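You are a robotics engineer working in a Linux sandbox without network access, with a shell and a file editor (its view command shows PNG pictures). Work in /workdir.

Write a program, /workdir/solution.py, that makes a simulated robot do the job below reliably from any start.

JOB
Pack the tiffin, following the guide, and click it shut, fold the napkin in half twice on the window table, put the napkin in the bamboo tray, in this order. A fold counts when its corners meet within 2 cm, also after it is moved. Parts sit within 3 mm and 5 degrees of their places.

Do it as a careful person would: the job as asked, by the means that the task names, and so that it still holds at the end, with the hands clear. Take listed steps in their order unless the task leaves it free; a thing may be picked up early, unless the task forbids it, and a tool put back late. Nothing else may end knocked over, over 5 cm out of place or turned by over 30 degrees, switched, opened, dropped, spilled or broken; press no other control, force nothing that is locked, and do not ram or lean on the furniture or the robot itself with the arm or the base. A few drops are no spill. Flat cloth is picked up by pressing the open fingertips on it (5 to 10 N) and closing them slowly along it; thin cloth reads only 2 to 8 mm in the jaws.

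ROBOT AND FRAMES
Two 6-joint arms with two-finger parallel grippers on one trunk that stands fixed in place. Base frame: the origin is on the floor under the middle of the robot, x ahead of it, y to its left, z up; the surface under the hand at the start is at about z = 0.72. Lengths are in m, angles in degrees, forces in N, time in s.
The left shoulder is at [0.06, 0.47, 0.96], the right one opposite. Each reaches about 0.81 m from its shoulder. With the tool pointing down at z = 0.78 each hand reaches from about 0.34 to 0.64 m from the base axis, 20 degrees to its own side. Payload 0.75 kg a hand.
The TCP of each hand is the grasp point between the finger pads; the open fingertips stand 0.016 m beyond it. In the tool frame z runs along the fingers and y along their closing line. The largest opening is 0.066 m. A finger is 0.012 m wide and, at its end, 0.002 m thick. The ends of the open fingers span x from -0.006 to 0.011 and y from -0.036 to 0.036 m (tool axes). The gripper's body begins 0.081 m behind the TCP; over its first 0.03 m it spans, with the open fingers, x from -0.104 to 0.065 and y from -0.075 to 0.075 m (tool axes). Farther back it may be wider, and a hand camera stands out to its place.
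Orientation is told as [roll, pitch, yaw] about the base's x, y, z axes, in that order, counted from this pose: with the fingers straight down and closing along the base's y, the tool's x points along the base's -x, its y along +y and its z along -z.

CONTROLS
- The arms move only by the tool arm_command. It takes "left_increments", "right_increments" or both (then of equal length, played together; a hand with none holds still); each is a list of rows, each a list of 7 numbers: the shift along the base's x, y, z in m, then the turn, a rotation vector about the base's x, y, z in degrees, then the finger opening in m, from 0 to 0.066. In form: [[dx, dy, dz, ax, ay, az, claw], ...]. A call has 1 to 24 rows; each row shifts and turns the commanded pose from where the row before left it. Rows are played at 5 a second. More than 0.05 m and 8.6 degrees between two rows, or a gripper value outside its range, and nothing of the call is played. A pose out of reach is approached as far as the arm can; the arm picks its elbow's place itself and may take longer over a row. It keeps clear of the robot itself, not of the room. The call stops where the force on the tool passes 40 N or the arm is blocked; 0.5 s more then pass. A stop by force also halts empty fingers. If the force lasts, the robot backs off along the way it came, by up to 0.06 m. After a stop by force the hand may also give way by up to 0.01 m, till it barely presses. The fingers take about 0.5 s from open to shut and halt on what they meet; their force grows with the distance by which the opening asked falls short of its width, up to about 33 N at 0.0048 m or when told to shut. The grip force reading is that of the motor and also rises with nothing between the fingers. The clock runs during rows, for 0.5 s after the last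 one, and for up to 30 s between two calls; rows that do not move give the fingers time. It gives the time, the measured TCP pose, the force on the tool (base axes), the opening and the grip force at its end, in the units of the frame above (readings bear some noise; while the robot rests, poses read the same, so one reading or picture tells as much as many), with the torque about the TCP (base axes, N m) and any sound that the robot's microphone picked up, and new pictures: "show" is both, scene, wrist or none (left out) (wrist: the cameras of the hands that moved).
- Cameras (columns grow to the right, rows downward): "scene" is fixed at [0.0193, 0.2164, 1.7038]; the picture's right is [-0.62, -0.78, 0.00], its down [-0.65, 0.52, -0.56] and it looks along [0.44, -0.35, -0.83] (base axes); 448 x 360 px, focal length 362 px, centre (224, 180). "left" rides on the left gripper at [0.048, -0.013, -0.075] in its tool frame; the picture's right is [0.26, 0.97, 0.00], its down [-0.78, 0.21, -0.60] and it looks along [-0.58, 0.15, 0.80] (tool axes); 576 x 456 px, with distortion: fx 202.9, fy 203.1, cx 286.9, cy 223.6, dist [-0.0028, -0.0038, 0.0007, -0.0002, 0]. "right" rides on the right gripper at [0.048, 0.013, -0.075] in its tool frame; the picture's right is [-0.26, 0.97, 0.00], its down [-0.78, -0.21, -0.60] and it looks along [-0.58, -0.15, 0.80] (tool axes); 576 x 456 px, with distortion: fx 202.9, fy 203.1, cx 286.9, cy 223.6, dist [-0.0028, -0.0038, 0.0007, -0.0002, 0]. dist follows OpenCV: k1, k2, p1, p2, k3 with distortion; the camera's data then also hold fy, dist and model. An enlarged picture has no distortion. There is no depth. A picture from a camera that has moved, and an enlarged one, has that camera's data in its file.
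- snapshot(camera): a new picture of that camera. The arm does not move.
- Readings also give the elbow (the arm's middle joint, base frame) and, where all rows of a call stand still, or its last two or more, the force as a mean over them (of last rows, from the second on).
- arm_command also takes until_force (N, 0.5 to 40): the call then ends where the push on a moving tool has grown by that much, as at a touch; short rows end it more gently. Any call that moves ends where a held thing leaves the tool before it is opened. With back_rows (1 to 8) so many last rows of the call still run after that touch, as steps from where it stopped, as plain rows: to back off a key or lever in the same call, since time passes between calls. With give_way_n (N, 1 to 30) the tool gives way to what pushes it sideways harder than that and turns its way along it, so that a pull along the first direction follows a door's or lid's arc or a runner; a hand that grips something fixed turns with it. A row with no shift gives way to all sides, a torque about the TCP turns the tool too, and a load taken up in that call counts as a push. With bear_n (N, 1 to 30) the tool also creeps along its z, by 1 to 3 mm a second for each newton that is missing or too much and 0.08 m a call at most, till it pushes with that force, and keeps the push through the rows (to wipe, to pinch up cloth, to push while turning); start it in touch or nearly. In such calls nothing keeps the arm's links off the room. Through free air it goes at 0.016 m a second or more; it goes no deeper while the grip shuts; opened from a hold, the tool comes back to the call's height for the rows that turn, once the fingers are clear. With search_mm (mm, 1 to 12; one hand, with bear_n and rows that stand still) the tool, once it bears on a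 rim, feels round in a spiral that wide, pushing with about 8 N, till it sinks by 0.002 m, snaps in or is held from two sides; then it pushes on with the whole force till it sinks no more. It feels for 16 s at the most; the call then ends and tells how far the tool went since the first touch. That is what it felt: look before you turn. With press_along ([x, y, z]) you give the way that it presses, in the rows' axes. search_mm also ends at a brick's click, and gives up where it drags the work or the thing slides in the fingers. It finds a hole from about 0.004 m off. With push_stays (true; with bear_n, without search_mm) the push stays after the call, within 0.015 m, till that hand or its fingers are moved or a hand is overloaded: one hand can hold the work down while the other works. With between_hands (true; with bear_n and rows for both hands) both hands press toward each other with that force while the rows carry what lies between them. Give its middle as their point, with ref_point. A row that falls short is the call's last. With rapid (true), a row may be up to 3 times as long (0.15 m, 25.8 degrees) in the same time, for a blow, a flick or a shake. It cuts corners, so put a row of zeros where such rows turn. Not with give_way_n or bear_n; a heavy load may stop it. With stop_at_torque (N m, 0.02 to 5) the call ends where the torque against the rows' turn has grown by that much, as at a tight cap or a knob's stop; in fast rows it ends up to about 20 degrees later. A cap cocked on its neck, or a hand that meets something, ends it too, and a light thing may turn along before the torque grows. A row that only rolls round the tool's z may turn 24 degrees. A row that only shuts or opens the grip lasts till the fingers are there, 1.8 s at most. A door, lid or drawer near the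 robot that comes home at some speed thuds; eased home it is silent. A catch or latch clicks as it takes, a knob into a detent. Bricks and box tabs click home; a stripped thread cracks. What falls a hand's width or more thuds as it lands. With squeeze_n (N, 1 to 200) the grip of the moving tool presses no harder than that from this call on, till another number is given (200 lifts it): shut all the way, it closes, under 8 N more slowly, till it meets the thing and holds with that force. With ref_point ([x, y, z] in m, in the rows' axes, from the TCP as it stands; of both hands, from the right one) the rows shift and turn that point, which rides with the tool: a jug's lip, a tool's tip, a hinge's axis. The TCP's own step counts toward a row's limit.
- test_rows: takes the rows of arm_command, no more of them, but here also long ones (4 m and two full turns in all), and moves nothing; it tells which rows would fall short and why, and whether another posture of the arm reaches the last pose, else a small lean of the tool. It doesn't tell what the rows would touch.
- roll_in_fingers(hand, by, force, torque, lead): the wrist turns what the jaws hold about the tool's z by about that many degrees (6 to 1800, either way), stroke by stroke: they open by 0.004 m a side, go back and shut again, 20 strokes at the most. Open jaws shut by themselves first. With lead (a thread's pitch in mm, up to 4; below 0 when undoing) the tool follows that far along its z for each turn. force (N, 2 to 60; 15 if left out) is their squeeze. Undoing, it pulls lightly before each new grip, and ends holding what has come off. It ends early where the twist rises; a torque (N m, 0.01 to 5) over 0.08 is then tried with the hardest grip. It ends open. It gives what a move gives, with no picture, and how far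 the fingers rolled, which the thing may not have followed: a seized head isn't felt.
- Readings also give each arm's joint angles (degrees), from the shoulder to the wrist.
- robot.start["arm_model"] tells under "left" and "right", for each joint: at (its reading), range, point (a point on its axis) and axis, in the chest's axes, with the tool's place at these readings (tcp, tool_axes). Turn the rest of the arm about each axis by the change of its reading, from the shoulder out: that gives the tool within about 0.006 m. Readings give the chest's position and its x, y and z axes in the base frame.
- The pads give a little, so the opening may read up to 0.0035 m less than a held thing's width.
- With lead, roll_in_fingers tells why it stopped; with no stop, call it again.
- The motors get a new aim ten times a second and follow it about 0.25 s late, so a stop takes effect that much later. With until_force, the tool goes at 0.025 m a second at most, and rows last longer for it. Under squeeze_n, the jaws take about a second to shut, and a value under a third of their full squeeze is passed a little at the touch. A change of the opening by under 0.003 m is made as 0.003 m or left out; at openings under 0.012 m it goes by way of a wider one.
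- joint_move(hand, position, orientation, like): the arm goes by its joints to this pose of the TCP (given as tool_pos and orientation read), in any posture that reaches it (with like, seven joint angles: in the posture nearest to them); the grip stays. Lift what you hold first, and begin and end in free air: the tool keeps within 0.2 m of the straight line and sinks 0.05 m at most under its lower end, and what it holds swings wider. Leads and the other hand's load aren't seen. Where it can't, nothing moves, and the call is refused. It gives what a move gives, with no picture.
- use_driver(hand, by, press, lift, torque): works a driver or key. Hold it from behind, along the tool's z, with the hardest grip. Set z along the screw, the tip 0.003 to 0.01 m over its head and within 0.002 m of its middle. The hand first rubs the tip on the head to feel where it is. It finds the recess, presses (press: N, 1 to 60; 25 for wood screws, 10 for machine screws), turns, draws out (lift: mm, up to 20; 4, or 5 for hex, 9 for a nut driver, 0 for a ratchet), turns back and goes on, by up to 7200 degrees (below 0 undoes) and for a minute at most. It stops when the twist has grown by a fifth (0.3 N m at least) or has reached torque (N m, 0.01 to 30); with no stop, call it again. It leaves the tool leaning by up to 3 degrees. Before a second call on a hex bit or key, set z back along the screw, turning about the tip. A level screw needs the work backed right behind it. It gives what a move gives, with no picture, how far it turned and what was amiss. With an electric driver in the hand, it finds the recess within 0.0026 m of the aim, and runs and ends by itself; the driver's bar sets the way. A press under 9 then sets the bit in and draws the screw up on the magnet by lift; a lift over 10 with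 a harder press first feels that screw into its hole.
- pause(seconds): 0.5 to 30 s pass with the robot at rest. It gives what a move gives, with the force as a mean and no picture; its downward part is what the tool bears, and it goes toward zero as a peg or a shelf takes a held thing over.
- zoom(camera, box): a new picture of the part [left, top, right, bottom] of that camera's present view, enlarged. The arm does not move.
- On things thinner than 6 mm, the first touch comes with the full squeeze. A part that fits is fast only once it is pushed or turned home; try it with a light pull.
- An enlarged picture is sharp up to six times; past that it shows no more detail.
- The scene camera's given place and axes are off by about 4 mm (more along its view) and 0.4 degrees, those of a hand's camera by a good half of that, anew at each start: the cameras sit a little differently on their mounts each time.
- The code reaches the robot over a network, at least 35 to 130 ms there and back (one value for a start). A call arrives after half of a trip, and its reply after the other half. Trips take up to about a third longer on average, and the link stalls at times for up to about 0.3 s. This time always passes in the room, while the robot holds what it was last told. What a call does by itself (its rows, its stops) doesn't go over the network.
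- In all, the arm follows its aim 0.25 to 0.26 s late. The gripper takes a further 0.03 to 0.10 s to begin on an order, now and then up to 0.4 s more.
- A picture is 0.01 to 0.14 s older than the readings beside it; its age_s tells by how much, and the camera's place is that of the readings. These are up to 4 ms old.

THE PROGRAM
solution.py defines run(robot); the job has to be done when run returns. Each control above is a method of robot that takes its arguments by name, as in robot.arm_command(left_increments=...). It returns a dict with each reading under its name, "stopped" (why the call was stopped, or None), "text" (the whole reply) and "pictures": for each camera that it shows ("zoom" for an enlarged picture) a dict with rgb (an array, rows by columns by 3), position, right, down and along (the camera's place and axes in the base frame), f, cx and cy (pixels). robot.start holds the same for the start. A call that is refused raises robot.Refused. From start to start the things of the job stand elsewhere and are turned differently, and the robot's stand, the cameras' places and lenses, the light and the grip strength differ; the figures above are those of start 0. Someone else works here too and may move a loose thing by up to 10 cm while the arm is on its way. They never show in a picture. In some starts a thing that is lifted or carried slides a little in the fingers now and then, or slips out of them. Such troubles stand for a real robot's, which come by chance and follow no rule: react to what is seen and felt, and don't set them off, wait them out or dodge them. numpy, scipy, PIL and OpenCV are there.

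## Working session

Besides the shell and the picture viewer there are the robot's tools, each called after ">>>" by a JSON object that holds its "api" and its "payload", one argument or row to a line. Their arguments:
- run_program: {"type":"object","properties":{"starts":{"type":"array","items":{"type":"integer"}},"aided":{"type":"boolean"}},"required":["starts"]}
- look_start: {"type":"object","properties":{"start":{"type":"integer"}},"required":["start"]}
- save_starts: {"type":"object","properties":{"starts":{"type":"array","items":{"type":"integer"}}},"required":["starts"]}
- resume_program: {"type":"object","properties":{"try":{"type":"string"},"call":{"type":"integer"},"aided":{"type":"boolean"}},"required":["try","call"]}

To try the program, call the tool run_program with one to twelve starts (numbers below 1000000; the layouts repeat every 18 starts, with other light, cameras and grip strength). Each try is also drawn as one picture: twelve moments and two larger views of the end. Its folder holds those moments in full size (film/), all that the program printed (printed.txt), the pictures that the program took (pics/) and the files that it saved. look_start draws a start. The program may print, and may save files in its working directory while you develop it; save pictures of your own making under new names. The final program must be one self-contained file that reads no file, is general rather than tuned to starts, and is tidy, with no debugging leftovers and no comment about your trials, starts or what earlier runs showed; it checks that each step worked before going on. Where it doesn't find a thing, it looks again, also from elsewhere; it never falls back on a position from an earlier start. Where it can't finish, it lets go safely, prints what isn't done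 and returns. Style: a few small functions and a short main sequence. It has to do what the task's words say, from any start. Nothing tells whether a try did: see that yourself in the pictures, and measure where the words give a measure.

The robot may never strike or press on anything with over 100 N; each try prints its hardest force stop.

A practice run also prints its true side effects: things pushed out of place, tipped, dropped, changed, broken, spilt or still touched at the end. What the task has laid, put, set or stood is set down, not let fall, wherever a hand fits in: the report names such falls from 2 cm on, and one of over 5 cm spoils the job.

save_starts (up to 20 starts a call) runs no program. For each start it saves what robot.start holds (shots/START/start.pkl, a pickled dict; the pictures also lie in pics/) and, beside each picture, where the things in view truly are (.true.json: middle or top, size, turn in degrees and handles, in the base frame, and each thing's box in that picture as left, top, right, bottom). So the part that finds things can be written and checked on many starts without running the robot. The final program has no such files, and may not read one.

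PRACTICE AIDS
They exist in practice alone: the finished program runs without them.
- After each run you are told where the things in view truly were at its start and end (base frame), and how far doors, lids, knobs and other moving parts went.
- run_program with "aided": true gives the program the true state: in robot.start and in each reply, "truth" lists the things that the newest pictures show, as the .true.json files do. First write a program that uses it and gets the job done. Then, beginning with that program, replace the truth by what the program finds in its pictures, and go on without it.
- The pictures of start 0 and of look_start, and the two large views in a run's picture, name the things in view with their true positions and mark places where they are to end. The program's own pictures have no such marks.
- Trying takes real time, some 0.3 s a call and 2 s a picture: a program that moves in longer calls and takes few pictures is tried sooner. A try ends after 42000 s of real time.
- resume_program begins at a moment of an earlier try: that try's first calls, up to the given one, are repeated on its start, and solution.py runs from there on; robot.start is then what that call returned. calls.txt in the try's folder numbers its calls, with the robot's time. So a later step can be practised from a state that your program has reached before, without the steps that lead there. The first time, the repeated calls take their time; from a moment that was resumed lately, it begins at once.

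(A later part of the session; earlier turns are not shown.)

```bash
cd /workdir && ls && wc -l src/*.py t_*.py && cat build.sh && cat src/10_head.py src/20_arm.py
```

```text
T0.pkl
__pycache__
a.py
an1.py
an2.py
an3.py
an4.py
an5.py
an6.py
an7.py
an8.py
build.sh
cm.py
data
dbg.py
det.py
dev.py
dry.py
fit0.pkl
fit0.py
head0.py
k.txt
kin.py
lib.py
lv.py
mont.py
off.py
old
pics
plot.py
runs
sheet.py
shots
sk.py
solution.py
src
st.txt
start0
sv.py
t.py
t1.py
t10.py
t11.py
t12.py
t13.py
t14.py
t15.py
t16.py
t17.py
t18.py
t19.py
t2.py
t20.py
t21.py
t22.py
t23.py
t24.py
t25.py
t26.py
t27.py
t28.py
t29.py
t3.py
t30.py
t31.py
t32.py
t33.py
t34.py
t35.py
t36.py
t37.py
t38.py
t39.py
t4.py
t40.py
t41.py
t42.py
t43.py
t44.py
t45.py
t46.py
t47.py
t48.py
t5.py
t6.py
t7.py
t8.py
t9.py
t_collect.py
t_common.py
t_nap.py
t_naph.py
t_tif.py
tdry.py
v
var.txt
   81 src/10_head.py
  193 src/20_arm.py
  141 src/30_view.py
  116 src/40_calib.py
  206 src/50_things.py
   30 src/55_survey.py
  365 src/60_tiffin.py
  308 src/70_napkin.py
   34 t_collect.py
   72 t_common.py
   62 t_nap.py
   58 t_naph.py
   35 t_tif.py
 1701 total
#!/bin/bash
# usage: build.sh [tail]   (default: src/90_main.py)
cd /workdir; cat src/[1-8]*.py > lib.py; cat lib.py ${1:-src/90_main.py} > solution.py; python3 -m py_compile solution.py
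"""Pack the tiffin, fold the napkin twice and lay it in the bamboo tray."""
import re
from collections import namedtuple
from itertools import product

import cv2
import numpy as np
from scipy.ndimage import map_coordinates
from scipy.optimize import least_squares
from scipy.spatial import cKDTree
from scipy.spatial.transform import Rotation

TABLE_Z, BOARD_Z, TRAY_FLOOR = 0.720, 0.729, 0.733
BOARD_HALF = np.array([0.165, 0.300])
OPEN = 0.066
TIP = np.array([0.004, 0.0, 0.016])            # the fingertips' middle, in tool axes
UP = np.array([0.0, 0.0, 1.0])
DOWN_POSE = np.diag([-1.0, 1.0, -1.0])


class Trouble(Exception):
    """A step that cannot be finished."""


class Mishap(Trouble):
    """Something went wrong, and the step may be tried again."""


# ---------------------------------------------------------------- geometry

def turn(vector):
    return Rotation.from_rotvec(vector).as_matrix()


def turn_between(a, b):
    """The rotation vector, in base axes, that takes orientation a to b."""
    return Rotation.from_matrix(b @ a.T).as_rotvec()


def heading(angle):
    return np.array([np.cos(angle), np.sin(angle), 0.0])


def bearing(vector):
    return np.arctan2(vector[1], vector[0])


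def wrap(angle, period=2 * np.pi):
    return (angle + period / 2) % period - period / 2


def unit(v):
    return v / np.linalg.norm(v, axis=-1, keepdims=True)


def limited(vector, most):
    return vector * most / max(most, np.linalg.norm(vector))


def at(point, z):
    return np.array([point[0], point[1], z])


def gap(a, b):
    """The distance between two points on the plan."""
    return float(np.hypot(a[0] - b[0], a[1] - b[1]))


def leaning(lean, toward):
    """The turn that swings a hand's fingertips by an angle toward a bearing."""
    return turn(lean * np.cross(heading(toward), UP))


def hand_pose(yaw, lean=0.0, toward=0.0):
    """Fingers down, turned by yaw, and then leant."""
    return leaning(lean, toward) @ turn(yaw * UP) @ DOWN_POSE


def tip_pose(tip, rot):
    """The pose of the TCP that puts the fingertips at tip."""
    return tip - rot @ TIP, rot

# ---------------------------------------------------------------- arms

class Arm:
    """One arm. Poses are true ones: the readings corrected by the calibrated joint offsets."""
    JOINTS = [0, 1, 3, 4, 5, 6]
    FRICTION = np.radians([0.27, 0.60, 0.42, 0.12, 0.18, 0.22])   # command lead that starts a joint

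    def __init__(self, robot, side):
        self.robot, self.side = robot, side
        model, chest = robot.start["arm_model"][side], np.array(robot.start["chest position"])
        self.zero = np.radians(model["at"])[self.JOINTS]
        self.limits = np.radians(model["range"])[self.JOINTS]
        self.points = np.array(model["point"])[self.JOINTS] + chest
        self.axes = unit(np.array(model["axis"])[self.JOINTS])
        self.tcp = np.array(model["tcp"]) + chest
        self.tool = Rotation.from_matrix(np.transpose(model["tool_axes"])).as_matrix()
        self.shoulder = self.points[1]
        self.offsets, self.mount, self.lead = np.zeros(6), np.zeros(6), np.zeros(6)
        self.opening = OPEN
        self.read(robot.start)

    def forward(self, q):
        """Tool position, orientation and Jacobian at joint angles q."""
        rot, shift, axes, points = np.eye(3), np.zeros(3), [], []
        for axis, point, step in zip(self.axes, self.points, turn(self.axes * (q - self.zero)[:, None])):
            axes.append(rot @ axis)
            points.append(rot @ point + shift)
            shift, rot = rot @ (point - step @ point) + shift, rot @ step
        pos = rot @ self.tcp + shift
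        return pos, rot @ self.tool, np.hstack([np.cross(axes, pos - points), axes]).T

    def inverse(self, pos, rot, q):
        for _ in range(30):
            p, r, jac = self.forward(q)
            error = np.r_[pos - p, turn_between(r, rot)]
            if np.abs(error).max() < 2e-5:
                return q
            step = np.linalg.solve(jac.T @ jac + 1e-5 * np.eye(6), jac.T @ error)
            q = q + step / max(1.0, np.abs(step).max() / 0.4)
        return None

    def read(self, reply):
        self.reply = reply
        rot = Rotation.from_euler("xyz", reply[f"{self.side}_orientation"], degrees=True).as_matrix()
        q = np.radians(reply[f"{self.side}_joint angles"])[self.JOINTS]
        pos, model_rot, jac = self.forward(q)
        error = np.r_[reply[f"{self.side}_tool_pos"] - pos, turn_between(model_rot, rot @ DOWN_POSE)]
        weight = np.array([1, 1, 1, 0.1, 0.1, 0.1])
        self.q = q + np.linalg.lstsq(np.vstack([jac * weight[:, None], 0.1 * np.eye(6)]),
                                     np.r_[error * weight, np.zeros(6)], rcond=None)[0]
        self.width, self.squeeze = reply[f"{self.side}_width"], reply[f"{self.side}_grip_force"]
        self.force = np.array(reply[f"{self.side}_ft_force"])

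    @property
    def pos(self):
        return self.forward(self.q + self.offsets)[0]

    @property
    def rot(self):
        return self.forward(self.q + self.offsets)[1]

    @property
    def tip(self):
        """The middle between the fingertips."""
        return self.pos + self.rot @ TIP

    def trace(self, poses, q=None):
        """Joint readings along a list of poses, or None if the arm cannot follow them."""
        path = [(self.q if q is None else q) + self.offsets]
        for pos, rot in poses:
            path.append(self.inverse(pos, rot, path[-1]))
            if path[-1] is None or (np.abs(path[-1] - self.offsets - self.limits.T) < 0.005).any():
                return None
        return np.array(path[1:]) - self.offsets

    def line(self, pos, rot, step=0.03):
        """Poses on the straight way from here to a pose; the wrist rolls the way that its range allows."""
        p, r = self.pos, self.rot
        goal = self.posture(pos, rot)
        roll = 0.0 if goal is None else (goal - self.q - self.offsets)[5] * (self.axes[5] @ self.tool[:, 2])
        spin = turn_between(r @ turn(roll * UP), rot)
        angle = np.linalg.norm(spin + roll * r[:, 2]) if abs(roll) < 0.3 else np.linalg.norm(spin) + abs(roll)
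        count = int(max(np.linalg.norm(pos - p) / step, angle / np.radians(7))) + 1
        return [(p + (pos - p) * k, turn(spin * k) @ r @ turn(roll * k * UP)) for k in np.arange(1, count + 1) / count]

    def posture(self, pos, rot, margin=0.03):
        """The joint angles, elbow up and wrist bent, that reach a pose with this much to spare; or None."""
        q = np.array([0.0, 0.3, 1.5, 0.0, 1.2, 0.0])
        q[0] = self.axes[0, 2] * bearing(pos - 0.2 * rot[:, 2] - self.shoulder)
        _, near, jac = self.forward(q)
        q[5] = turn_between(near, rot) @ jac[3:, 5]
        q = self.inverse(pos, rot, q)
        if q is None:
            return None
        q[5] = wrap(q[5])
        inside = (np.abs(q - self.offsets - self.limits.mean(1)) < np.ptp(self.limits, axis=1) / 2 - margin).all()
        return q if inside and q[4] > 0.15 else None

    def reaching(self, tip, rot, toward=None):
        """The pose with the fingertips at tip, leant from rot toward a bearing no more than the reach asks."""
        toward = bearing(tip - self.shoulder) if toward is None else toward
        for lean in np.arange(0, 1.0, 0.04):
            pose = tip_pose(tip, leaning(lean, toward) @ rot)
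            q = self.posture(*pose, margin=0.1)
            if q is not None and q[2] > 0.7:
                return pose
        return tip_pose(tip, rot)

    def rows(self, path):
        """Increments along a joint path, each joint led by its friction; and the last aim."""
        last, rows = self.q, []
        pos, rot, _ = self.forward(last + self.lead)
        for q in path:
            self.lead = np.clip(self.lead + 8 * (q - last), -self.FRICTION, self.FRICTION)
            p, r, _ = self.forward(q + self.lead)
            shift, spin = limited(p - pos, 0.049), limited(turn_between(rot, r), 0.148)
            rows.append([*shift, *np.degrees(spin), self.opening])
            last, pos, rot = q, pos + shift, turn(spin) @ rot
        return rows, last + self.lead

    def follow(self, poses, **options):
        return follow({self: poses}, **options)

    def move(self, pos, rot=None, step=0.03, within=None, **options):
        """Go straight to a pose; with `within`, correct until the TCP is that near."""
        rot = self.rot if rot is None else rot
        self.follow(self.line(pos, rot, step), **options)
        for _ in range(6 if within else 0):
            if np.linalg.norm(self.pos - pos) < within:
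                break
            self.follow(self.line(pos, rot, step))
        return self.reply

    def grip(self, opening, rows=1, **options):
        """Take the fingers to an opening in so many rows."""
        start, self.opening = min(self.width, OPEN), opening
        return play({self: [[0] * 6 + [w] for w in np.linspace(start, opening, rows + 1)[1:]]}, **options)


def play(rows, **options):
    """Play the rows of one arm, or of both at once; "short" tells after which row an arm fell short."""
    arms = list(rows)
    for first in range(0, len(rows[arms[0]]), 24):
        increments = {f"{arm.side}_increments": rows[arm][first:first + 24] for arm in arms}
        reply = arms[0].robot.arm_command(**increments, **options)
        short = re.search(r"out of reach.*?row (\d+)", reply["text"])
        reply["short"] = short and first + int(short[1])
        if reply["stopped"] or short:
            break
    for arm in arms:
        arm.read(reply)
    return reply


def follow(poses, **options):
    """Take one arm, or both in step, through closely spaced poses."""
    plans = {}
    for arm, way in poses.items():
        path = arm.trace(way)
        if path is None:
            raise Mishap(f"the {arm.side} arm cannot reach {np.round(way[-1][0], 3)}")
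        plans[arm] = arm.rows(path)
    reply = play({arm: rows for arm, (rows, _) in plans.items()}, **options)
    for arm, (_, aim) in plans.items():
        arm.lead = np.clip(aim - arm.q, -1.3 * arm.FRICTION, 1.3 * arm.FRICTION) * (not reply["stopped"] and not reply["short"])
    if reply["stopped"]:
        raise Mishap(reply["stopped"])
    if reply["short"] and len(poses) > 1 and any(np.linalg.norm(arm.pos - way[reply["short"] - 1][0]) > 0.015 for arm, way in poses.items()):
        raise Mishap("the hands cannot keep in step")
    if reply["short"] and reply["short"] < len(way):
        return follow({arm: way[reply["short"]:] for arm, way in poses.items()}, **options)
    return reply


def sweep(ways, step=0.02):
    """Take one arm, or both in step, through poses that may lie far apart."""
    last, poses = [(arm.pos, arm.rot) for arm in ways], {arm: [] for arm in ways}
    for goals in zip(*ways.values()):
        legs = [(pos, rot, goal[0] - pos, turn_between(rot, goal[1])) for (pos, rot), goal in zip(last, goals)]
        count = 1 + int(max(max(np.linalg.norm(shift) / step, np.linalg.norm(spin) / 0.11) for *_, shift, spin in legs))
        for arm, (pos, rot, shift, spin) in zip(ways, legs):
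            poses[arm] += [(pos + shift * k, turn(spin * k) @ rot) for k in np.arange(1, count + 1) / count]
        last = goals
    return follow(poses)


def settle(goals, within=0.002):
    """Bring one hand, or both, to rest at poses."""
    for _ in range(5):
        sweep({arm: [goal] for arm, goal in goals.items()})
        if all(np.linalg.norm(arm.pos - pos) < within for arm, (pos, _) in goals.items()):
            break
```

```bash
cd /workdir && cat src/70_napkin.py
```

```text
# ---------------------------------------------------------------- the napkin

NAPKIN, CHECKS = 0.26, 0.028                   # its side, and the period of its pattern
PRESS = dict(bear_n=9, press_along=[0, 0, -1])
FIRST_END, FIRST_WAY = np.array([0.355, 0.01, TABLE_Z]), np.radians(-150)      # where each crease is laid, and from which way
SECOND_END, SECOND_WAY = np.array([0.37, 0.12, TABLE_Z]), np.radians(121)
BRUSH = ((-0.185, 0.145, 1), (-0.18, 0.13, 1), (-0.1, 0.105, 1), (-0.06, 0.085, 1), (-0.02, 0.055, 0.8), (0, 0.014, 0.6))  # way, height, lean
KEEL = (0.046, 0.03, 0.018)
RIN, SPAN, NECK, LEAN1, LEAN2 = 0.045, 0.056, 0.02, 0.25, 0.2
Box = namedtuple("Box", "middle sides angle axes")


class Cloth:
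    """Where some views show the napkin, on a plan round a point."""

    def __init__(self, views, centre, half=0.16, z=TABLE_Z + 0.002):
        self.plan = Plan(centre[:2], half, 0.001)
        votes = sum(self.vote(view, z) for view in views)
        mask = cv2.morphologyEx(np.uint8(votes > 0), cv2.MORPH_OPEN, disc(2))
        _, patches, sizes, _ = cv2.connectedComponentsWithStats(cv2.morphologyEx(mask, cv2.MORPH_CLOSE, disc(4)))
        self.mask = (patches > 0) & (sizes[patches, cv2.CC_STAT_AREA] > 1000)
        self.points = self.plan.xy[self.mask]
        rim = self.mask & (cv2.dilate(np.uint8((votes < 0) & ~self.mask), disc(1)) > 0)
        slope = np.stack(np.gradient(cv2.GaussianBlur(np.float32(self.mask), (0, 0), 3)), -1)
        self.rim, self.outward = self.plan.xy[rim], -unit(slope[rim] + 1e-9)

    def vote(self, view, z):
        """Above 0 for cloth (red checks, and what is not as yellow as wood beside them), below 0 for none."""
        rgb, seen = self.plan.lay(view, view.rgb, z)
        red, green, blue = np.moveaxis(rgb, 2, 0)
        total = rgb.sum(2) + 20
        seen = (seen > 0.5) & (total > 0.3 * np.percentile(total, 95))
        yellow = (green - blue) / total
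        checks = cv2.erode(np.uint8(seen & ((red - 2 * green + blue) / total > 0.1)), disc(2))
        if checks.sum() < 50:
            return -1.0 * seen
        near = cv2.dilate(checks, disc(26)) > 0
        pale = np.median(yellow[seen & (cv2.morphologyEx(checks, cv2.MORPH_CLOSE, disc(14)) > 0)])
        wood = np.float32(seen & (yellow > pale + 0.025))
        around = cv2.blur(yellow * wood, (61, 61)) / (cv2.blur(wood, (61, 61)) + 1e-6)
        cloth = near & (yellow < pale + np.maximum(0.025, 0.5 * (around - pale)))
        return seen * np.where(cloth | (checks > 0), 1.0, -0.9)

    def recentre(self, box):
        """A box's middle, moved so that its sides lie on the edges in sight."""
        middle = box.middle
        for axis, half in zip(box.axes, box.sides / 2):
            facing, along = self.outward @ axis[:2], (self.rim - middle[:2]) @ axis[:2]
            shifts = [np.median(along[sign * facing > 0.9]) - sign * half for sign in (1, -1) if (sign * facing > 0.9).sum() > 25]
            middle = middle + axis * np.mean(shifts or [0])
        return middle

    def box(self, near):
        """The rectangle that fits it, with its first axis near a bearing."""
        angle = near + wrap(np.angle(((self.outward @ [1, 1j]) ** 4).sum()) / 4 - near, np.pi / 2)
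        axes = turn(angle * UP).T[:2]
        along = self.points @ axes[:, :2].T
        low, high = np.percentile(along, [5, 95], axis=0)
        return Box(at((low + high) / 2 @ axes, TABLE_Z), (high - low) / 0.9, angle, axes)


def stripes(view, point, across, span):
    """How far a point lies past the beginning of a red stripe, judged from the checks within a span of it."""
    a, b = np.meshgrid(np.arange(-span, span, 0.001), np.arange(-0.03, 0.03, 0.001))
    pixels = view.project(at(point, TABLE_Z + 0.001) + a[..., None] * across + b[..., None] * np.cross(UP, across))
    seen = sample(view.free, pixels) > 0.5
    rgb, phases = sample(view.rgb, pixels)[seen], 2 * np.pi / CHECKS * np.c_[a[seen], b[seen]]
    waves = np.linalg.lstsq(np.c_[np.sin(phases), np.cos(phases), np.ones(len(rgb))], rgb @ [1, -2, 1] / (rgb.sum(1) + 20), rcond=None)[0]
    return np.arctan2(waves[2], waves[0]) * CHECKS / (2 * np.pi)


def survey(arm, guess, near=0.0):
    """The napkin's box from two views of one hand; and the first view."""
    arm.opening = OPEN
    for _ in range(3):
        views, side = [], np.sign(arm.shoulder[1])
        for yaw in (0.0, -side * np.pi / 2):
            spot = arm.shoulder + limited(at(guess - 0.03 * heading(yaw) - arm.shoulder, 0), 0.56)
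            arm.move(*arm.reaching(at(spot, TABLE_Z + 0.22), hand_pose(yaw)))
            views.append(look(arm))
        box = Cloth(views, guess, 0.33).box(near)
        DEBUG("survey", box)
        if gap(box.middle, guess) < 0.08:
            break
        guess = box.middle
    return box, views[0]


def hover(poses, box, red=None):
    """Bring the hands over their poses, and correct these by the edges and the stripes seen from there."""
    for arm, (pos, rot) in poses.items():
        arm.move(*arm.reaching(pos + rot @ TIP + 0.18 * UP, rot))
    settle({arm: arm.reaching(pos + rot @ TIP + 0.09 * UP, rot) for arm, (pos, rot) in poses.items()}, 0.01)
    better = {}
    for arm, (pos, rot) in poses.items():
        view = look(arm)
        shift = Cloth([view], arm.tip, 0.19).recentre(box) - box.middle
        DEBUG("hover", {arm: shift})
        if np.linalg.norm(shift) > 0.025:
            raise Mishap("the napkin has moved")
        if red is not None:
            shift = shift - red * stripes(view, pos + shift + rot @ TIP, red, 0.042)
        better[arm] = pos + shift, rot
    return better


def lift_off(arms, height):
    """Take the push off pressing hands and raise them straight up."""
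    goals = {arm: arm.pos + height * UP for arm in arms}
    play({arm: [[*0.004 * unit(at(arm.pos - arm.shoulder, 0)) + 0.012 * UP, 0, 0, 0, arm.opening]] for arm in arms})
    for _ in range(16):
        if low := [arm for arm in arms if arm.pos[2] < goals[arm][2] - 0.0015]:
            play({arm: [[*at(0.5 * (goals[arm] - arm.pos), max(0.003, height / 2)), 0, 0, 0, arm.opening]] for arm in low})


def levelling(arm):
    """The row that turns a hand about its fingertips till both stand equally high."""
    line = arm.rot[:, 1]
    spin = np.cross(line, at(line, 0))
    return [*np.cross(arm.rot @ TIP, spin), *np.degrees(spin), arm.opening]


def press_on(poses):
    """Set the open fingertips on the cloth at these poses, both pressing alike."""
    creep = {arm: 0.004 * unit(at(pos - arm.shoulder, 0)) for arm, (pos, _) in poses.items()}
    for height in (0.03, 0.014):
        settle({arm: (pos - creep[arm] + height * UP, rot) for arm, (pos, rot) in poses.items()}, height / 8)
    DEBUG("above", poses)
    play({arm: [[*-creep[arm] / 9, 0, 0, 0, arm.opening]] * 9 for arm in poses}, **PRESS)
    play({arm: [levelling(arm)] + [[0] * 6 + [arm.opening]] * 2 for arm in poses}, **PRESS)


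def press_astride(poses, red):
    """Press the fingertips on, evenly on both sides of a middle line where a red stripe begins."""
    for tolerance in (0.0025, 0.003, 0.004, CHECKS):
        press_on(poses)
        misses = {arm: stripes(look(arm), arm.tip, red, 0.042) for arm in poses}
        DEBUG("pressed", misses)
        poses = {arm: (pos - 0.7 * misses[arm] * red, rot) for arm, (pos, rot) in poses.items() if abs(misses[arm]) > tolerance}
        if not poses:
            return
        lift_off(poses, 0.016)


def stroke(openings):
    """Move each hand's pressed fingertips through its openings."""
    play({arm: [[0] * 6 + [width] for width in widths] for arm, widths in openings.items()}, **PRESS)
    for arm, widths in openings.items():
        arm.opening = widths[-1]


def pinch_layer(arms, thickness=0.004):
    """With the fingertips pressed on, pinch up a single layer."""
    stroke({arm: [*np.arange(arm.opening - 0.004, 0.0105, -0.004), 0, 0, 0] for arm in arms})
    for _ in range(3):
        if halted := [arm for arm in arms if arm.width > thickness]:
            DEBUG("shut", arms, [])
            stroke({arm: (0.026, 0.026, 0, 0, 0) for arm in halted})
    DEBUG("shut", arms, [])
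    if min(arm.width for arm in arms) < 0.0005:
        raise Mishap("the napkin is not in the fingers")


def off_hump(arm, red, taken):
    """How far the fingertips stand from the middle of a hump that takes up about so much cloth; and how much it does."""
    view, half = look(arm), 0.046 + taken / 2
    a, b = (wrap(stripes(view, arm.tip + side * 0.046 * red, red, 0.021) - side * half, CHECKS) for side in (-1, 1))
    return (a + b) / 2, taken + b - a


def pinch_doubled(poses, red):
    """Pinch both layers of the doubled napkin's middle line: raise a low hump, span that anew, and gather it into a tall loop."""
    press_astride(poses, red)
    DEBUG("see", "press")
    floor, astray = {arm: arm.pos[2] for arm in poses}, list(poses)
    stroke({arm: [0.062, 0.058, 0.054, 0.05, 0.05] for arm in poses})
    DEBUG("see", "g")
    for _ in range(4):
        lift_off(astray, 0.008)
        for arm in astray:
            arm.grip(SPAN)
        settle({arm: (at(arm.pos - off_hump(arm, red, 0.014)[0] * red, floor[arm] + 0.005), poses[arm][1]) for arm in astray}, 0.0015)
        play({arm: [[0] * 6 + [SPAN]] * 5 + [levelling(arm)] + [[0] * 6 + [SPAN]] * 2 for arm in astray}, **PRESS)
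        misses = {arm: off_hump(arm, red, 0.014) for arm in astray}
        DEBUG("span", misses)
        if not (astray := [arm for arm in astray if abs(misses[arm][0]) > 0.003]):
            break
    DEBUG("see", "pre")
    stroke({arm: np.arange(SPAN - 0.004, NECK - 0.001, -0.004) for arm in poses})
    DEBUG("see", "g")
    stroke({arm: [0, 0, 0] for arm in poses})
    DEBUG("see", "shut")
    DEBUG("shut", poses, [])
    DEBUG("span", {arm: off_hump(arm, red, 0.078) for arm in poses})


def carry(holds, ahead, places, step=0.02):
    """Take what the hands hold through places: each a point for its middle, a turn and a backward lean. Give the last poses.

    holds gives each hand's fingertips and orientation for the middle at the origin and no turn. The hands
    lean, also for their reach, about the held crease, which lies across the bearing `ahead`.
    """
    ways = {arm: [] for arm in holds}
    for point, spin, lean in places:
        for arm, (tip, rot) in holds.items():
            tip, toward = point + turn(spin * UP) @ tip, ahead + spin
            rot = leaning(-lean, toward) @ turn(spin * UP) @ rot
            ways[arm].append(arm.reaching(tip, rot, toward + np.pi * (heading(toward) @ (tip - arm.shoulder) < 0) if len(holds) > 1 else None))
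    sweep(ways, step)
    return {arm: way[-1] for arm, way in ways.items()}


def drape(poses, ahead, end, toward, lean, loop=0.0):
    """Lift pinched cloth till it hangs, turn its side `ahead` toward a bearing, brush it along and lay it flat up to `end`."""
    start, spin = at(np.mean([arm.tip for arm in poses], 0), TABLE_Z), wrap(toward - ahead)
    holds = {arm: (at(arm.tip - start + 0.002 * unit(at(arm.tip - start, 0)), 0), rot) for arm, (_, rot) in poses.items()}
    (begin, *_), *slope = [(end + way * heading(toward) + max(height - loop, 0.014) * UP, spin, lean * share) for way, height, share in BRUSH]
    settle(carry(holds, ahead, [(start + 0.03 * UP, 0, 0)]), 0.003)
    DEBUG("lifted", holds)
    carry(holds, ahead, [(at(start + (begin - start) * k, begin[2]), spin * k, lean * k) for k in (0, 0.25, 0.5, 0.75, 1, 1, 1)])
    DEBUG("hang", toward)
    settle(carry(holds, ahead, slope, 0.012), 0.004)
    DEBUG("down", toward)
    let_go(poses, toward)
    DEBUG("left", toward)


def let_go(arms, toward):
    """Open the fingers a little, and tip the ridge over forward on the way up."""
    for arm in arms:
        arm.opening = 0.02
    play({arm: [[0] * 6 + [w] for w in (0.012, 0.02)] for arm in arms})
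    sweep({arm: [arm.reaching(arm.tip + way * heading(toward) + rise * away(arm.rot), arm.rot) for way, rise in ((0.02, 0.02), (0.025, 0.08))]
           for arm in arms}, 0.01)


def slide_napkin(arm, middle, shift):
    """Press the open fingertips on the napkin and draw it along the table."""
    arm.opening = OPEN
    pos, rot = arm.reaching(middle + 0.07 * unit(shift), hand_pose(wrap(bearing(shift), np.pi)))
    arm.move(pos + 0.07 * UP, rot)
    press_on({arm: (pos, rot)})
    for _ in range(4):
        rest = at(pos + shift - arm.pos, 0)
        count = int(np.linalg.norm(rest) / 0.008)
        if count > 1:
            play({arm: [[*rest / count, 0, 0, 0, OPEN]] * count}, bear_n=4, press_along=[0, 0, -1])
        DEBUG("slid", rest)
    settle({arm: (arm.pos + 0.08 * UP, arm.rot)}, 0.01)


def line_ends(left, right, box):
    """The hands' poses at both ends of the middle line that runs across the table; None if these are out of easy reach."""
    poses = {}
    for arm, yaw in ((left, box.angle - np.pi / 2), (right, box.angle + np.pi / 2)):
        poses[arm] = pos, rot = arm.reaching(box.middle - heading(yaw) * (box.sides[1] / 2 - 0.03), hand_pose(yaw, 0.21, yaw), yaw)
        if pos[0] < 0.29 or rot[2, 2] > -0.85 or any(arm.posture(pos + rise * UP, rot, 0.08) is None for rise in (0, 0.1)):
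            return None
    return poses


def first_fold(left, right, box, red):
    """Pinch both ends of the middle line, let the halves hang together, and draw them toward the robot."""
    poses, left.opening, right.opening = line_ends(left, right, box), 0.04, 0.04
    press_astride(hover(poses, box, red * box.axes[0]), red * box.axes[0])
    pinch_layer(poses)
    drape(poses, box.angle + np.pi, FIRST_END, FIRST_WAY, LEAN1)


def second_fold(left, right, box, red):
    """Pinch the doubled napkin's middle line at its open edge and at its crease, and lay the hanging halves down together."""
    (inward, across), back = box.axes, box.angle + np.pi
    left.opening, right.opening, red = OPEN, OPEN, red * across
    poses = hover({left: tip_pose(box.middle - 0.043 * inward, hand_pose(back, 0.27, box.angle)),
                   right: tip_pose(box.middle + RIN * inward, hand_pose(box.angle, 0.3, back))}, box, red)
    pinch_doubled(poses, red)
    DEBUG("trials", poses, box)
    drape(poses, box.angle - np.pi / 2, SECOND_END, SECOND_WAY, LEAN2, 0.02)


def put_napkin(arm, box, tray):
    """Pinch the folded napkin at its last crease and draw it over the rim into the tray."""
    arm.opening, ahead = KEEL[0], box.angle + np.pi / 2
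    pose = arm.reaching(box.middle + (box.sides[1] / 2 - KEEL[2]) * box.axes[1], hand_pose(ahead), ahead + np.pi)
    press_on(hover({arm: pose}, box))
    DEBUG("see", "press")
    if KEEL[1]:
        stroke({arm: np.arange(arm.opening - 0.004, KEEL[1] - 0.001, -0.004)})
        lift_off([arm], 0.004)
        arm.grip(0.0, 2)
    else:
        pinch_layer([arm], 0.02)
    DEBUG("see", "keel")
    DEBUG("shut", [arm], [])
    inward = wrap(tray.yaw, np.pi / 2) - np.pi / 2
    entry = tray.pos - 0.125 * heading(inward)
    way = [(at(arm.tip + 0.01 * heading(ahead), TABLE_Z + 0.02), 0, 0)]
    way += [(at(tray.pos + along * heading(inward), z), wrap(inward - ahead), 0)
            for along, z in ((-0.115, 0.765), (-0.075, 0.767), (0.02, 0.758), (0.048, 0.742))]
    settle(carry({arm: (np.zeros(3), pose[1])}, ahead + np.pi, way, 0.01), 0.003)
    DEBUG("down", inward)
    play({arm: [[0] * 6 + [width] for width in (*[0] * 4, *np.linspace(0.01, KEEL[0], 6))]}, **dict(PRESS, bear_n=5))
    arm.opening = KEEL[0]
    lift_off([arm], 0.016)
    arm.move(arm.pos + 0.1 * UP)
    DEBUG("left", inward)
```

```bash
cd /workdir && cat t_common.py t_naph.py t16.py t_tif.py t22.py; cat var.txt; cat k.txt
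```

```text
import pickle, os
np.set_printoptions(suppress=True,precision=3,linewidth=200)
NAME={'laddoo sweet':'laddoo','roti roll':'roti','red tiffin tin':'red tin','green tiffin tin':'green tin','yellow rice tin':'yellow tin','tiffin lid':'lid','bamboo tray':'tray'}
D=np.radians
class Dev:
    def __init__(s,robot,state=None):
        s.robot=robot; s.T=[]; s.log=[]; s.last=''
        if hasattr(robot,'arm_command'):
            inner=robot.arm_command
            def logged(**o):
                r=inner(**o); odd=[l for l in r['text'].split('\n') if l.strip() and not l.startswith(('left_','right_','chest','t:','heard: snap','left joints allow','right joints allow','stops so far'))]
                if odd and odd[0][:25]!=s.last: print('  !! t=%.1f'%r['t'],[l[:110] for l in odd])
                s.last=odd[0][:25] if odd else s.last
                return r
            robot.arm_command=logged
        if state:
            st=pickle.load(open(state,'rb')); now=robot.start; robot.start=dict(now,arm_model=st['model']); s.T=st['T']; s.board=st['board']
        s.R,s.L=Arm(robot,'right'),Arm(robot,'left'); s.note(robot.start)
        if state: s.R.offsets,s.R.mount=st['R']; s.L.offsets,s.L.mount=st['L']; s.R.opening=st.get('opening',OPEN)
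    def note(s,r):
        new=r.get('truth',[]); s.T=[o for o in s.T if o['name'] not in [n['name'] for n in new]]+new
    def look(s,arm=None,tag=''):
        arm=arm or s.R; r=s.robot.snapshot(camera=arm.side); s.note(r); s.log.append(dict(tag=tag,side=arm.side,q=arm.q.copy(),width=arm.width,pic=r['pictures'][arm.side],truth=r.get('truth'))); return View(r['pictures'][arm.side],arm)
    def scene(s,P=None,half=0.1):
        if P is None: r=s.robot.snapshot(camera='scene')
        else:
            s.sv=v=View(s.robot.snapshot(camera='scene')['pictures']['scene']) if not hasattr(s,'sv') else s.sv; u=v.project(np.array(P)); h=half*v.f/np.linalg.norm(v.pos-P)
            r=s.robot.zoom(camera='scene',box=[max(0,u[0]-h*1.25),max(0,u[1]-h),min(448,u[0]+h*1.25),min(360,u[1]+h)])
        s.note(r); return r
    def true(s,name): return [o for o in s.T if name in (NAME.get(o['name']),o['name']) and o['name']!='tray']
    def show(s,name): print('   truth',name,[(o['centre'],o.get('yaw'),o.get('tilt')) for o in s.true(name)])
    def thing(s,o):
        tb=s.true('blue board')[0]; k=NAME[o['name']]
        p=on_board(s.board,(at(o['centre'],0)-at(tb['centre'],0))@turn(D(tb['yaw']+90)*UP)); p[2]=o['foot_top_z'][0]+SHAPES[k].height
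        return Thing(k,p,D(o['yaw']+90))
    def calib(s):
        R=s.R; b=find_board(View(s.robot.start['pictures']['scene'])); V=[]
        for dx,dy,z,yaw,lean,w in [(0.02,0.17,0.98,0,-15,.066),(0.02,-0.12,0.98,0,-15,.04),(-0.03,-0.12,0.92,-70,0,.066),(-0.03,-0.02,0.92,-100,0,.04),(-0.05,0.05,0.92,80,0,.066),(0.02,0.2,0.9,20,0,.04)]:
            R.opening=w; R.move(at(b[:2]+[dx,dy],z),hand_pose(D(yaw),D(lean),D(yaw))); V.append(s.look(tag='survey'))
        s.board,n,e=calibrate(V,b); s.V=V; print('calib',n,round(e,2))
    def st(s,tag='',arm=None):
        A=arm or s.R; r=A.reply; print(tag,'pos',(A.pos*1e3).round(1),'tilt',np.degrees(A.rot[:2,2]).round(1),'F',A.force,'w',A.width,'gf',r[A.side+'_grip_force'],r['stopped'],[l for l in r['text'].split('\n') if not l.startswith(('left','right','chest','t:'))])
    def save(s):
        pickle.dump(dict(model=s.robot.start['arm_model'],T=s.T,board=s.board if hasattr(s,'board') else None,R=(s.R.offsets,s.R.mount),L=(s.L.offsets,s.L.mount),log=s.log,opening=s.R.opening),open('state.pkl','wb'))
def corners(d):
    return np.array(d.true('napkin')[0]['own_corners'])
def nap(d,tag=''):
    if not d.true('napkin'): return
    o=d.true('napkin')[0]; print('   nap',tag,(np.array(o['own_corners'])*1e3).round().astype(int).tolist(),o['top_z'],o['lies_open'])
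def calibL(d):
    L,R=d.L,d.R; V=list(d.V)
    for x,y,z,yaw in [(0.36,0.0,0.9,-90),(0.36,0.04,0.92,40)]:
        R.move(*R.reaching(np.array([x,y,z]),hand_pose(D(yaw)))); V.append(d.look(R,tag='right'))
    R.move(np.array([.3,-.42,.95]),hand_pose(0))
    for x,y,z,yaw,lean,w in [(0.36,0.02,0.96,-90,0,.066),(0.45,0.06,0.9,-120,0,.04),(0.33,-0.06,0.92,-50,15,.066),(0.33,0.08,0.95,0,0,.04),(0.38,0.12,0.86,70,0,.066)]:
        L.opening=w; L.move(np.array([x,y,z]),hand_pose(D(yaw),D(lean),D(yaw))); V.append(d.look(L,tag='left'))
    d.board,n,e=calibrate(V,d.board); print('calibL',n,round(e,2))
def mine(d,p):
    tb=d.true('blue board')[0]; p=np.array(p,float)
    return on_board(d.board,(p-at(tb['centre'],0))@turn(D(tb['yaw']+90)*UP))

def P(x,y,z): return np.array([x,y,z],float)
X,Y=P(1,0,0),P(0,1,0)
def shot(d,tag,pic=True):
    if pic: d.scene(P(.38,-.05,.75),.25)
    nap(d,tag); print('     L',(d.L.tip*1e3).round(),d.L.width,'R',(d.R.tip*1e3).round(),d.R.width,d.L.reply['stopped'] or d.R.reply['stopped'] or '')
def hook(d):
    def look(arm):
        v=d.look(arm); nap(d); return v
    globals()['look']=look
DRY=bool(os.environ.get('DRY'))
def napkin_hooks(d):
    L,R=d.L,d.R; d.n=0; d.ims=[]; m=lambda v:str((np.array(v)*1e3).round().astype(int).tolist()).replace(' ',''); d.stage=1; p=lambda *a:print(*a,end=' ')
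    def pic(tag,q=P(.39,-.05,.76),h=.2):
        add(d.scene(q,h)['pictures']['zoom']['rgb'])
    def add(im):
        d.ims.append(cv2.resize(im[...,::-1].clip(0,255).astype(np.uint8),(280,224))); n=(len(d.ims)+4)//5
        cv2.imwrite('m.png',np.vstack([np.hstack((d.ims+[d.ims[0]*0]*5)[5*i:5*i+5]) for i in range(n)]))
    def dbg(tag,*a):
        if DRY and os.environ.get('V') and tag in('shut','hang','down','edge'): print(tag,*['%s %s q%s z%s'%(A.side[0],m(A.tip),np.degrees(A.q).round().astype(int),A.rot[:,2].round(2)) for A in (L,R)])
        if tag=='trials':
            poses,box=a; keep=let_go; s=at(np.mean([A.tip for A in poses],0),TABLE_Z)
            for side,end,way,lean in globals().get('TRIALS',[]):
                globals()['let_go']=lambda *k:None; drape(poses,box.angle+side*np.pi/2,P(*end,TABLE_Z),box.angle+side*np.pi/2,lean,.02); d.stage=2
            globals()['let_go']=keep; return
        if DRY or tag in('above',): return
        if tag=='survey': return p('box',m(a[0].middle[:2]),m(a[0].sides),round(np.degrees(a[0].angle)))
        if tag=='slid': return p('rest',m(a[0][:2]))
        if tag=='hover': return np.linalg.norm(list(a[0].values()))>.008 and p('hov',m([v[:2] for v in a[0].values()]))
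        if tag=='edge': return p('edge',m(a[2].axes@a[0]),m(a[2].axes@a[1]))
        if tag=='see':
            R_=R if d.stage==3 or R.tip[2]<.745 else L; v=d.look(R_,a[0]); a[0] in('ruck','rise','press','pre','back','g') or add(v.rgb[90:290,170:420]); c=corners(d); y=unit(at(R_.rot[:,1],0))
            if a[0]=='press': d.c0=c
            if a[0] in('press','ruck','rise'): return
            return p(a[0],m(np.abs((d.c0-R_.tip)@y)-np.abs((c-R_.tip)@y)))
        if tag=='span': return p('<'+' '.join('%s%+.0f,%.0f'%(A.side[0],v[0]*1e3,v[1]*1e3) for A,v in a[0].items())+'>')
        if tag=='closed': return p('up%.0f'%(a[0]*1e3))
        if tag=='pressed': return p(''.join('%s%+.0f'%(A.side[0],v*1e3) for A,v in a[0].items()))
        if tag=='shut': return p('w',*['%.1f'%(A.width*1e3) for A in a[0]])
        if tag=='lifted':
            return p('w',*['%.1f'%(A.width*1e3) for A in a[0]])
        tag=='left' and pic(tag,at(R.tip,.75)-.04*heading(a[0])+.04*X if d.stage>1 else P(.39,0,.75),.14 if d.stage>1 else .18)
        tag=='left' or d.look(L); c=corners(d); B=np.array([heading(a[0]),heading(a[0]+np.pi/2),UP]); k=[2] if tag=='hang' else [0,1]
        if tag=='down': return
        if d.stage==1: p(tag,m([(B@(c[1]-c[2]))[k],(B@(c[0]-c[3]))[k]]))
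        else: p(tag,m(((c-c.mean(0))@B.T*[-1,1,1])[[2,1,0,3]].T[[0,1,2] if tag=='hang' else [0,1]]))
        if tag=='left': print('MAX%d %d'%(d.stage,round(1e3*max(np.linalg.norm(u-q) for u in c for q in c if d.stage>1 or np.linalg.norm(u-q)<.1))),'t=%.0f'%max(R.reply['t'],L.reply['t'])); d.stage+=1
    globals().update(DEBUG=dbg,nap=lambda *a:None); d.pic=pic
    if DRY:
        y=float(os.environ.get('YAW',0)); bx=lambda p,s,a:Box(p,np.array(s),a,turn(a*UP).T[:2]); d.boxes=[bx(P(*eval(os.environ.get('AT','.4,.07')),.72),(.26,.26),y),bx(FIRST_END-.058*heading(FIRST_WAY),(.13,.26),FIRST_WAY+y/3),bx(P(.39,.05,.72),(.13,.13),FIRST_WAY)]
        class Fake:
            def __init__(s,*a): pass
            def box(s,n): return d.boxes[0]
            def recentre(s,b): d.boxes=[k for k in d.boxes if k is not b]; return b.middle
        globals().update(Cloth=Fake,stripes=lambda *a:0)
def park(A): A.move(*A.reaching(P(.33,np.sign(A.shoulder[1])*.3,.95),hand_pose(np.sign(A.shoulder[1])*.5)))
def napkin_steps(d,steps):
    L,R=d.L,d.R; edge=d.board[0]-.22; napkin_hooks(d); d.stage=steps[0]; tray=d.thing(d.true('bamboo tray')[0]); reds=(1,-1)
    if 1 in steps:
        box,view=survey(L,P(edge+.2,.1,TABLE_Z)); print('ph',[round(1e3*stripes(view,box.middle,a,.1)) for a in box.axes],end=' ')
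        for _ in range(3):
            if line_ends(L,R,box): break
            mid=P(max(.39,edge+.16),.08,TABLE_Z); slide_napkin(L,box.middle,mid-box.middle); box,_=survey(L,mid)
        first_fold(L,R,box,reds[0]); park(L)
    if 2 in steps:
        box,_=survey(R,FIRST_END-.06*heading(FIRST_WAY),FIRST_WAY); second_fold(L,R,box,-reds[1]); park(L)
    if 3 in steps:
        box,_=survey(R,SECOND_END-.06*heading(SECOND_WAY),SECOND_WAY-np.pi/2); put_napkin(R,box,d.thing(d.true('bamboo tray')[0]))
        if not DRY: print('in tray',((corners(d).mean(0)-d.true('bamboo tray')[0]['centre'])*1e3).round())
VAR=eval(open('/workdir/var.txt').read())
def run(robot):
    k=int(open('/workdir/k.txt').read() or 0); DRY or open('/workdir/k.txt','w').write(str(k+1)); V=VAR[int(os.environ.get('K',k))%len(VAR)]; print(V,end=' '); globals().update(V)
    d=Dev(robot); L,R=d.L,d.R; hook(d)
    try:
        L.move(P(.3,.3,.95)); d.calib(); b=d.board.copy(); calibL(d); napkin_steps(d,V.get('steps',(1,2)))
    except Trouble as e:
        print("TROUBLE",e)
        if DRY: print(np.degrees(R.q),R.pos,np.degrees(L.q),L.pos); raise
    finally: d.save()
mm=lambda v,k=0:(np.array(v)*1e3).round(k).astype(float if k else int).tolist()
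def nearest(d,t): return min(d.true(t.kind),key=lambda o:np.linalg.norm(d.thing(o).pos-t.pos))
def report(d,kinds=('red tin','roti','green tin','laddoo','lid')):
    y=np.array(d.true('yellow tin')[0]['centre']); Rm=turn(D(d.true('blue board')[0]['yaw']+90)*UP); out=[]
    for k in kinds:
        for o in d.true(k):
            e=(np.array(o['centre'])-y)@Rm
            if np.hypot(*e[:2])<.05: out.append('%s%s'%(k[:2],mm(e[:2] if k in('roti','laddoo') else e))+('y%d'%np.degrees(wrap(D(o['yaw']+90)-d.board[2],np.pi)) if k=='roti' else '')+('t%d'%o['tilt'] if o['tilt'] else ''))
    return ('Y%s '%mm(y[:2])+' '.join(out)).replace(', ',',')
def tif_hooks(d,verbose=False):
    R=d.R; p=lambda *a:print(*[str(k).replace(', ',',') for k in a],end=' ')
    def dbg(tag,*a):
        if DRY: return
        if tag=='gripped': p(a[0].thing.kind,'y%d l%d'%(np.degrees(bearing(-R.rot[:,0])),np.degrees(np.arccos(-R.rot[2,2]))),'t=%.0f'%R.reply['t'])
        if tag=='held': h=a[0]; p('held',mm(h.pos-TIP),'%.1f'%a[1].support,'t%d'%nearest(d,a[1])['tilt'])
        if tag=='confirm' and (a[1].support<.55 or gap(a[0].pos,a[1].pos)>.006): p('<%s %.2f moved %d>'%(a[0].kind,a[1].support,1e3*gap(a[0].pos,a[1].pos)))
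        if tag=='down': p('dn',mm(R.pos-a[1]))
        if verbose and tag in('down','open') and a[0].thing.kind=='laddoo': d.look(); p(tag,report(d,['laddoo']),'|')
        if tag=='press' and 'heard' in R.reply['text']: p('snap',a[0])
        if tag=='inspect':
            t=a[0]; print('seen',*[mm(((k.pos-t[0].pos)@turn(d.board[2]*UP))[:2]) for k in t[1:]],report(d,[t[-1].kind]))
    globals().update(DEBUG=dbg,nap=lambda *a:None); hook(d)
def stock(d):
    if DRY:
        tb=d.true('blue board')[0]; d.board=np.r_[tb['centre'][:2],D(tb['yaw']+90)]; Thing.fit=lambda s,*a,**k:s; Hold.firm=lambda s:True; Bench.confirm=lambda *a:True
        B=Bench(d.R,d.board); B.things=[d.thing(o) for o in d.T if o['name'] in NAME]; inner=press_home; globals()['press_home']=lambda *a:inner(*a) or True
        for t in B.things: t.pos[2]=max(t.pos[2],TABLE_Z+t.shape.height)
        inner2=take
        def tk(B,t,p,r,w): print('[%s %d w%d y%d l%d]'%(t.kind[:2],1e3*room(B,t,(p,r),w),w*1e3,np.degrees(bearing(-r[:,0])),np.degrees(np.arccos(min(1,-r[2,2])))),end=' '); return inner2(B,t,p,r,w)
        globals()['take']=tk
        if os.environ.get('MOVE'): B.all('yellow tin')[0].pos[:2]+=eval(os.environ['MOVE'])
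        return B
    B,d.V=take_stock(d.R); d.board=B.board
    for e in d.log: e['tag']='survey'
    print('stock err',mm(max(gap(t.pos,d.thing(nearest(d,t)).pos) for t in B.things))); return B
def run(robot):
    d=Dev(robot); tif_hooks(d,True)
    try:
        d.L.move(P(.3,.3,.95)); B=stock(d); pack_tiffin(B); d.R.move(P(.3,-.45,.98),hand_pose(0))
        if not DRY: d.scene(P(.52,-.46,.8),.12); print('END',report(d))
    except Trouble as e: print('TROUBLE',e)
    finally: d.save()
[dict(),dict(TRIALS=[(1,(.42,-.03),0,.25)]),dict(SPAN=.06),dict(SPAN=.06,TRIALS=[(1,(.42,-.03),0,.25)]),dict(NECK=.028),dict(NECK=.028,TRIALS=[(1,(.42,-.03),0,.25)])]
6
```

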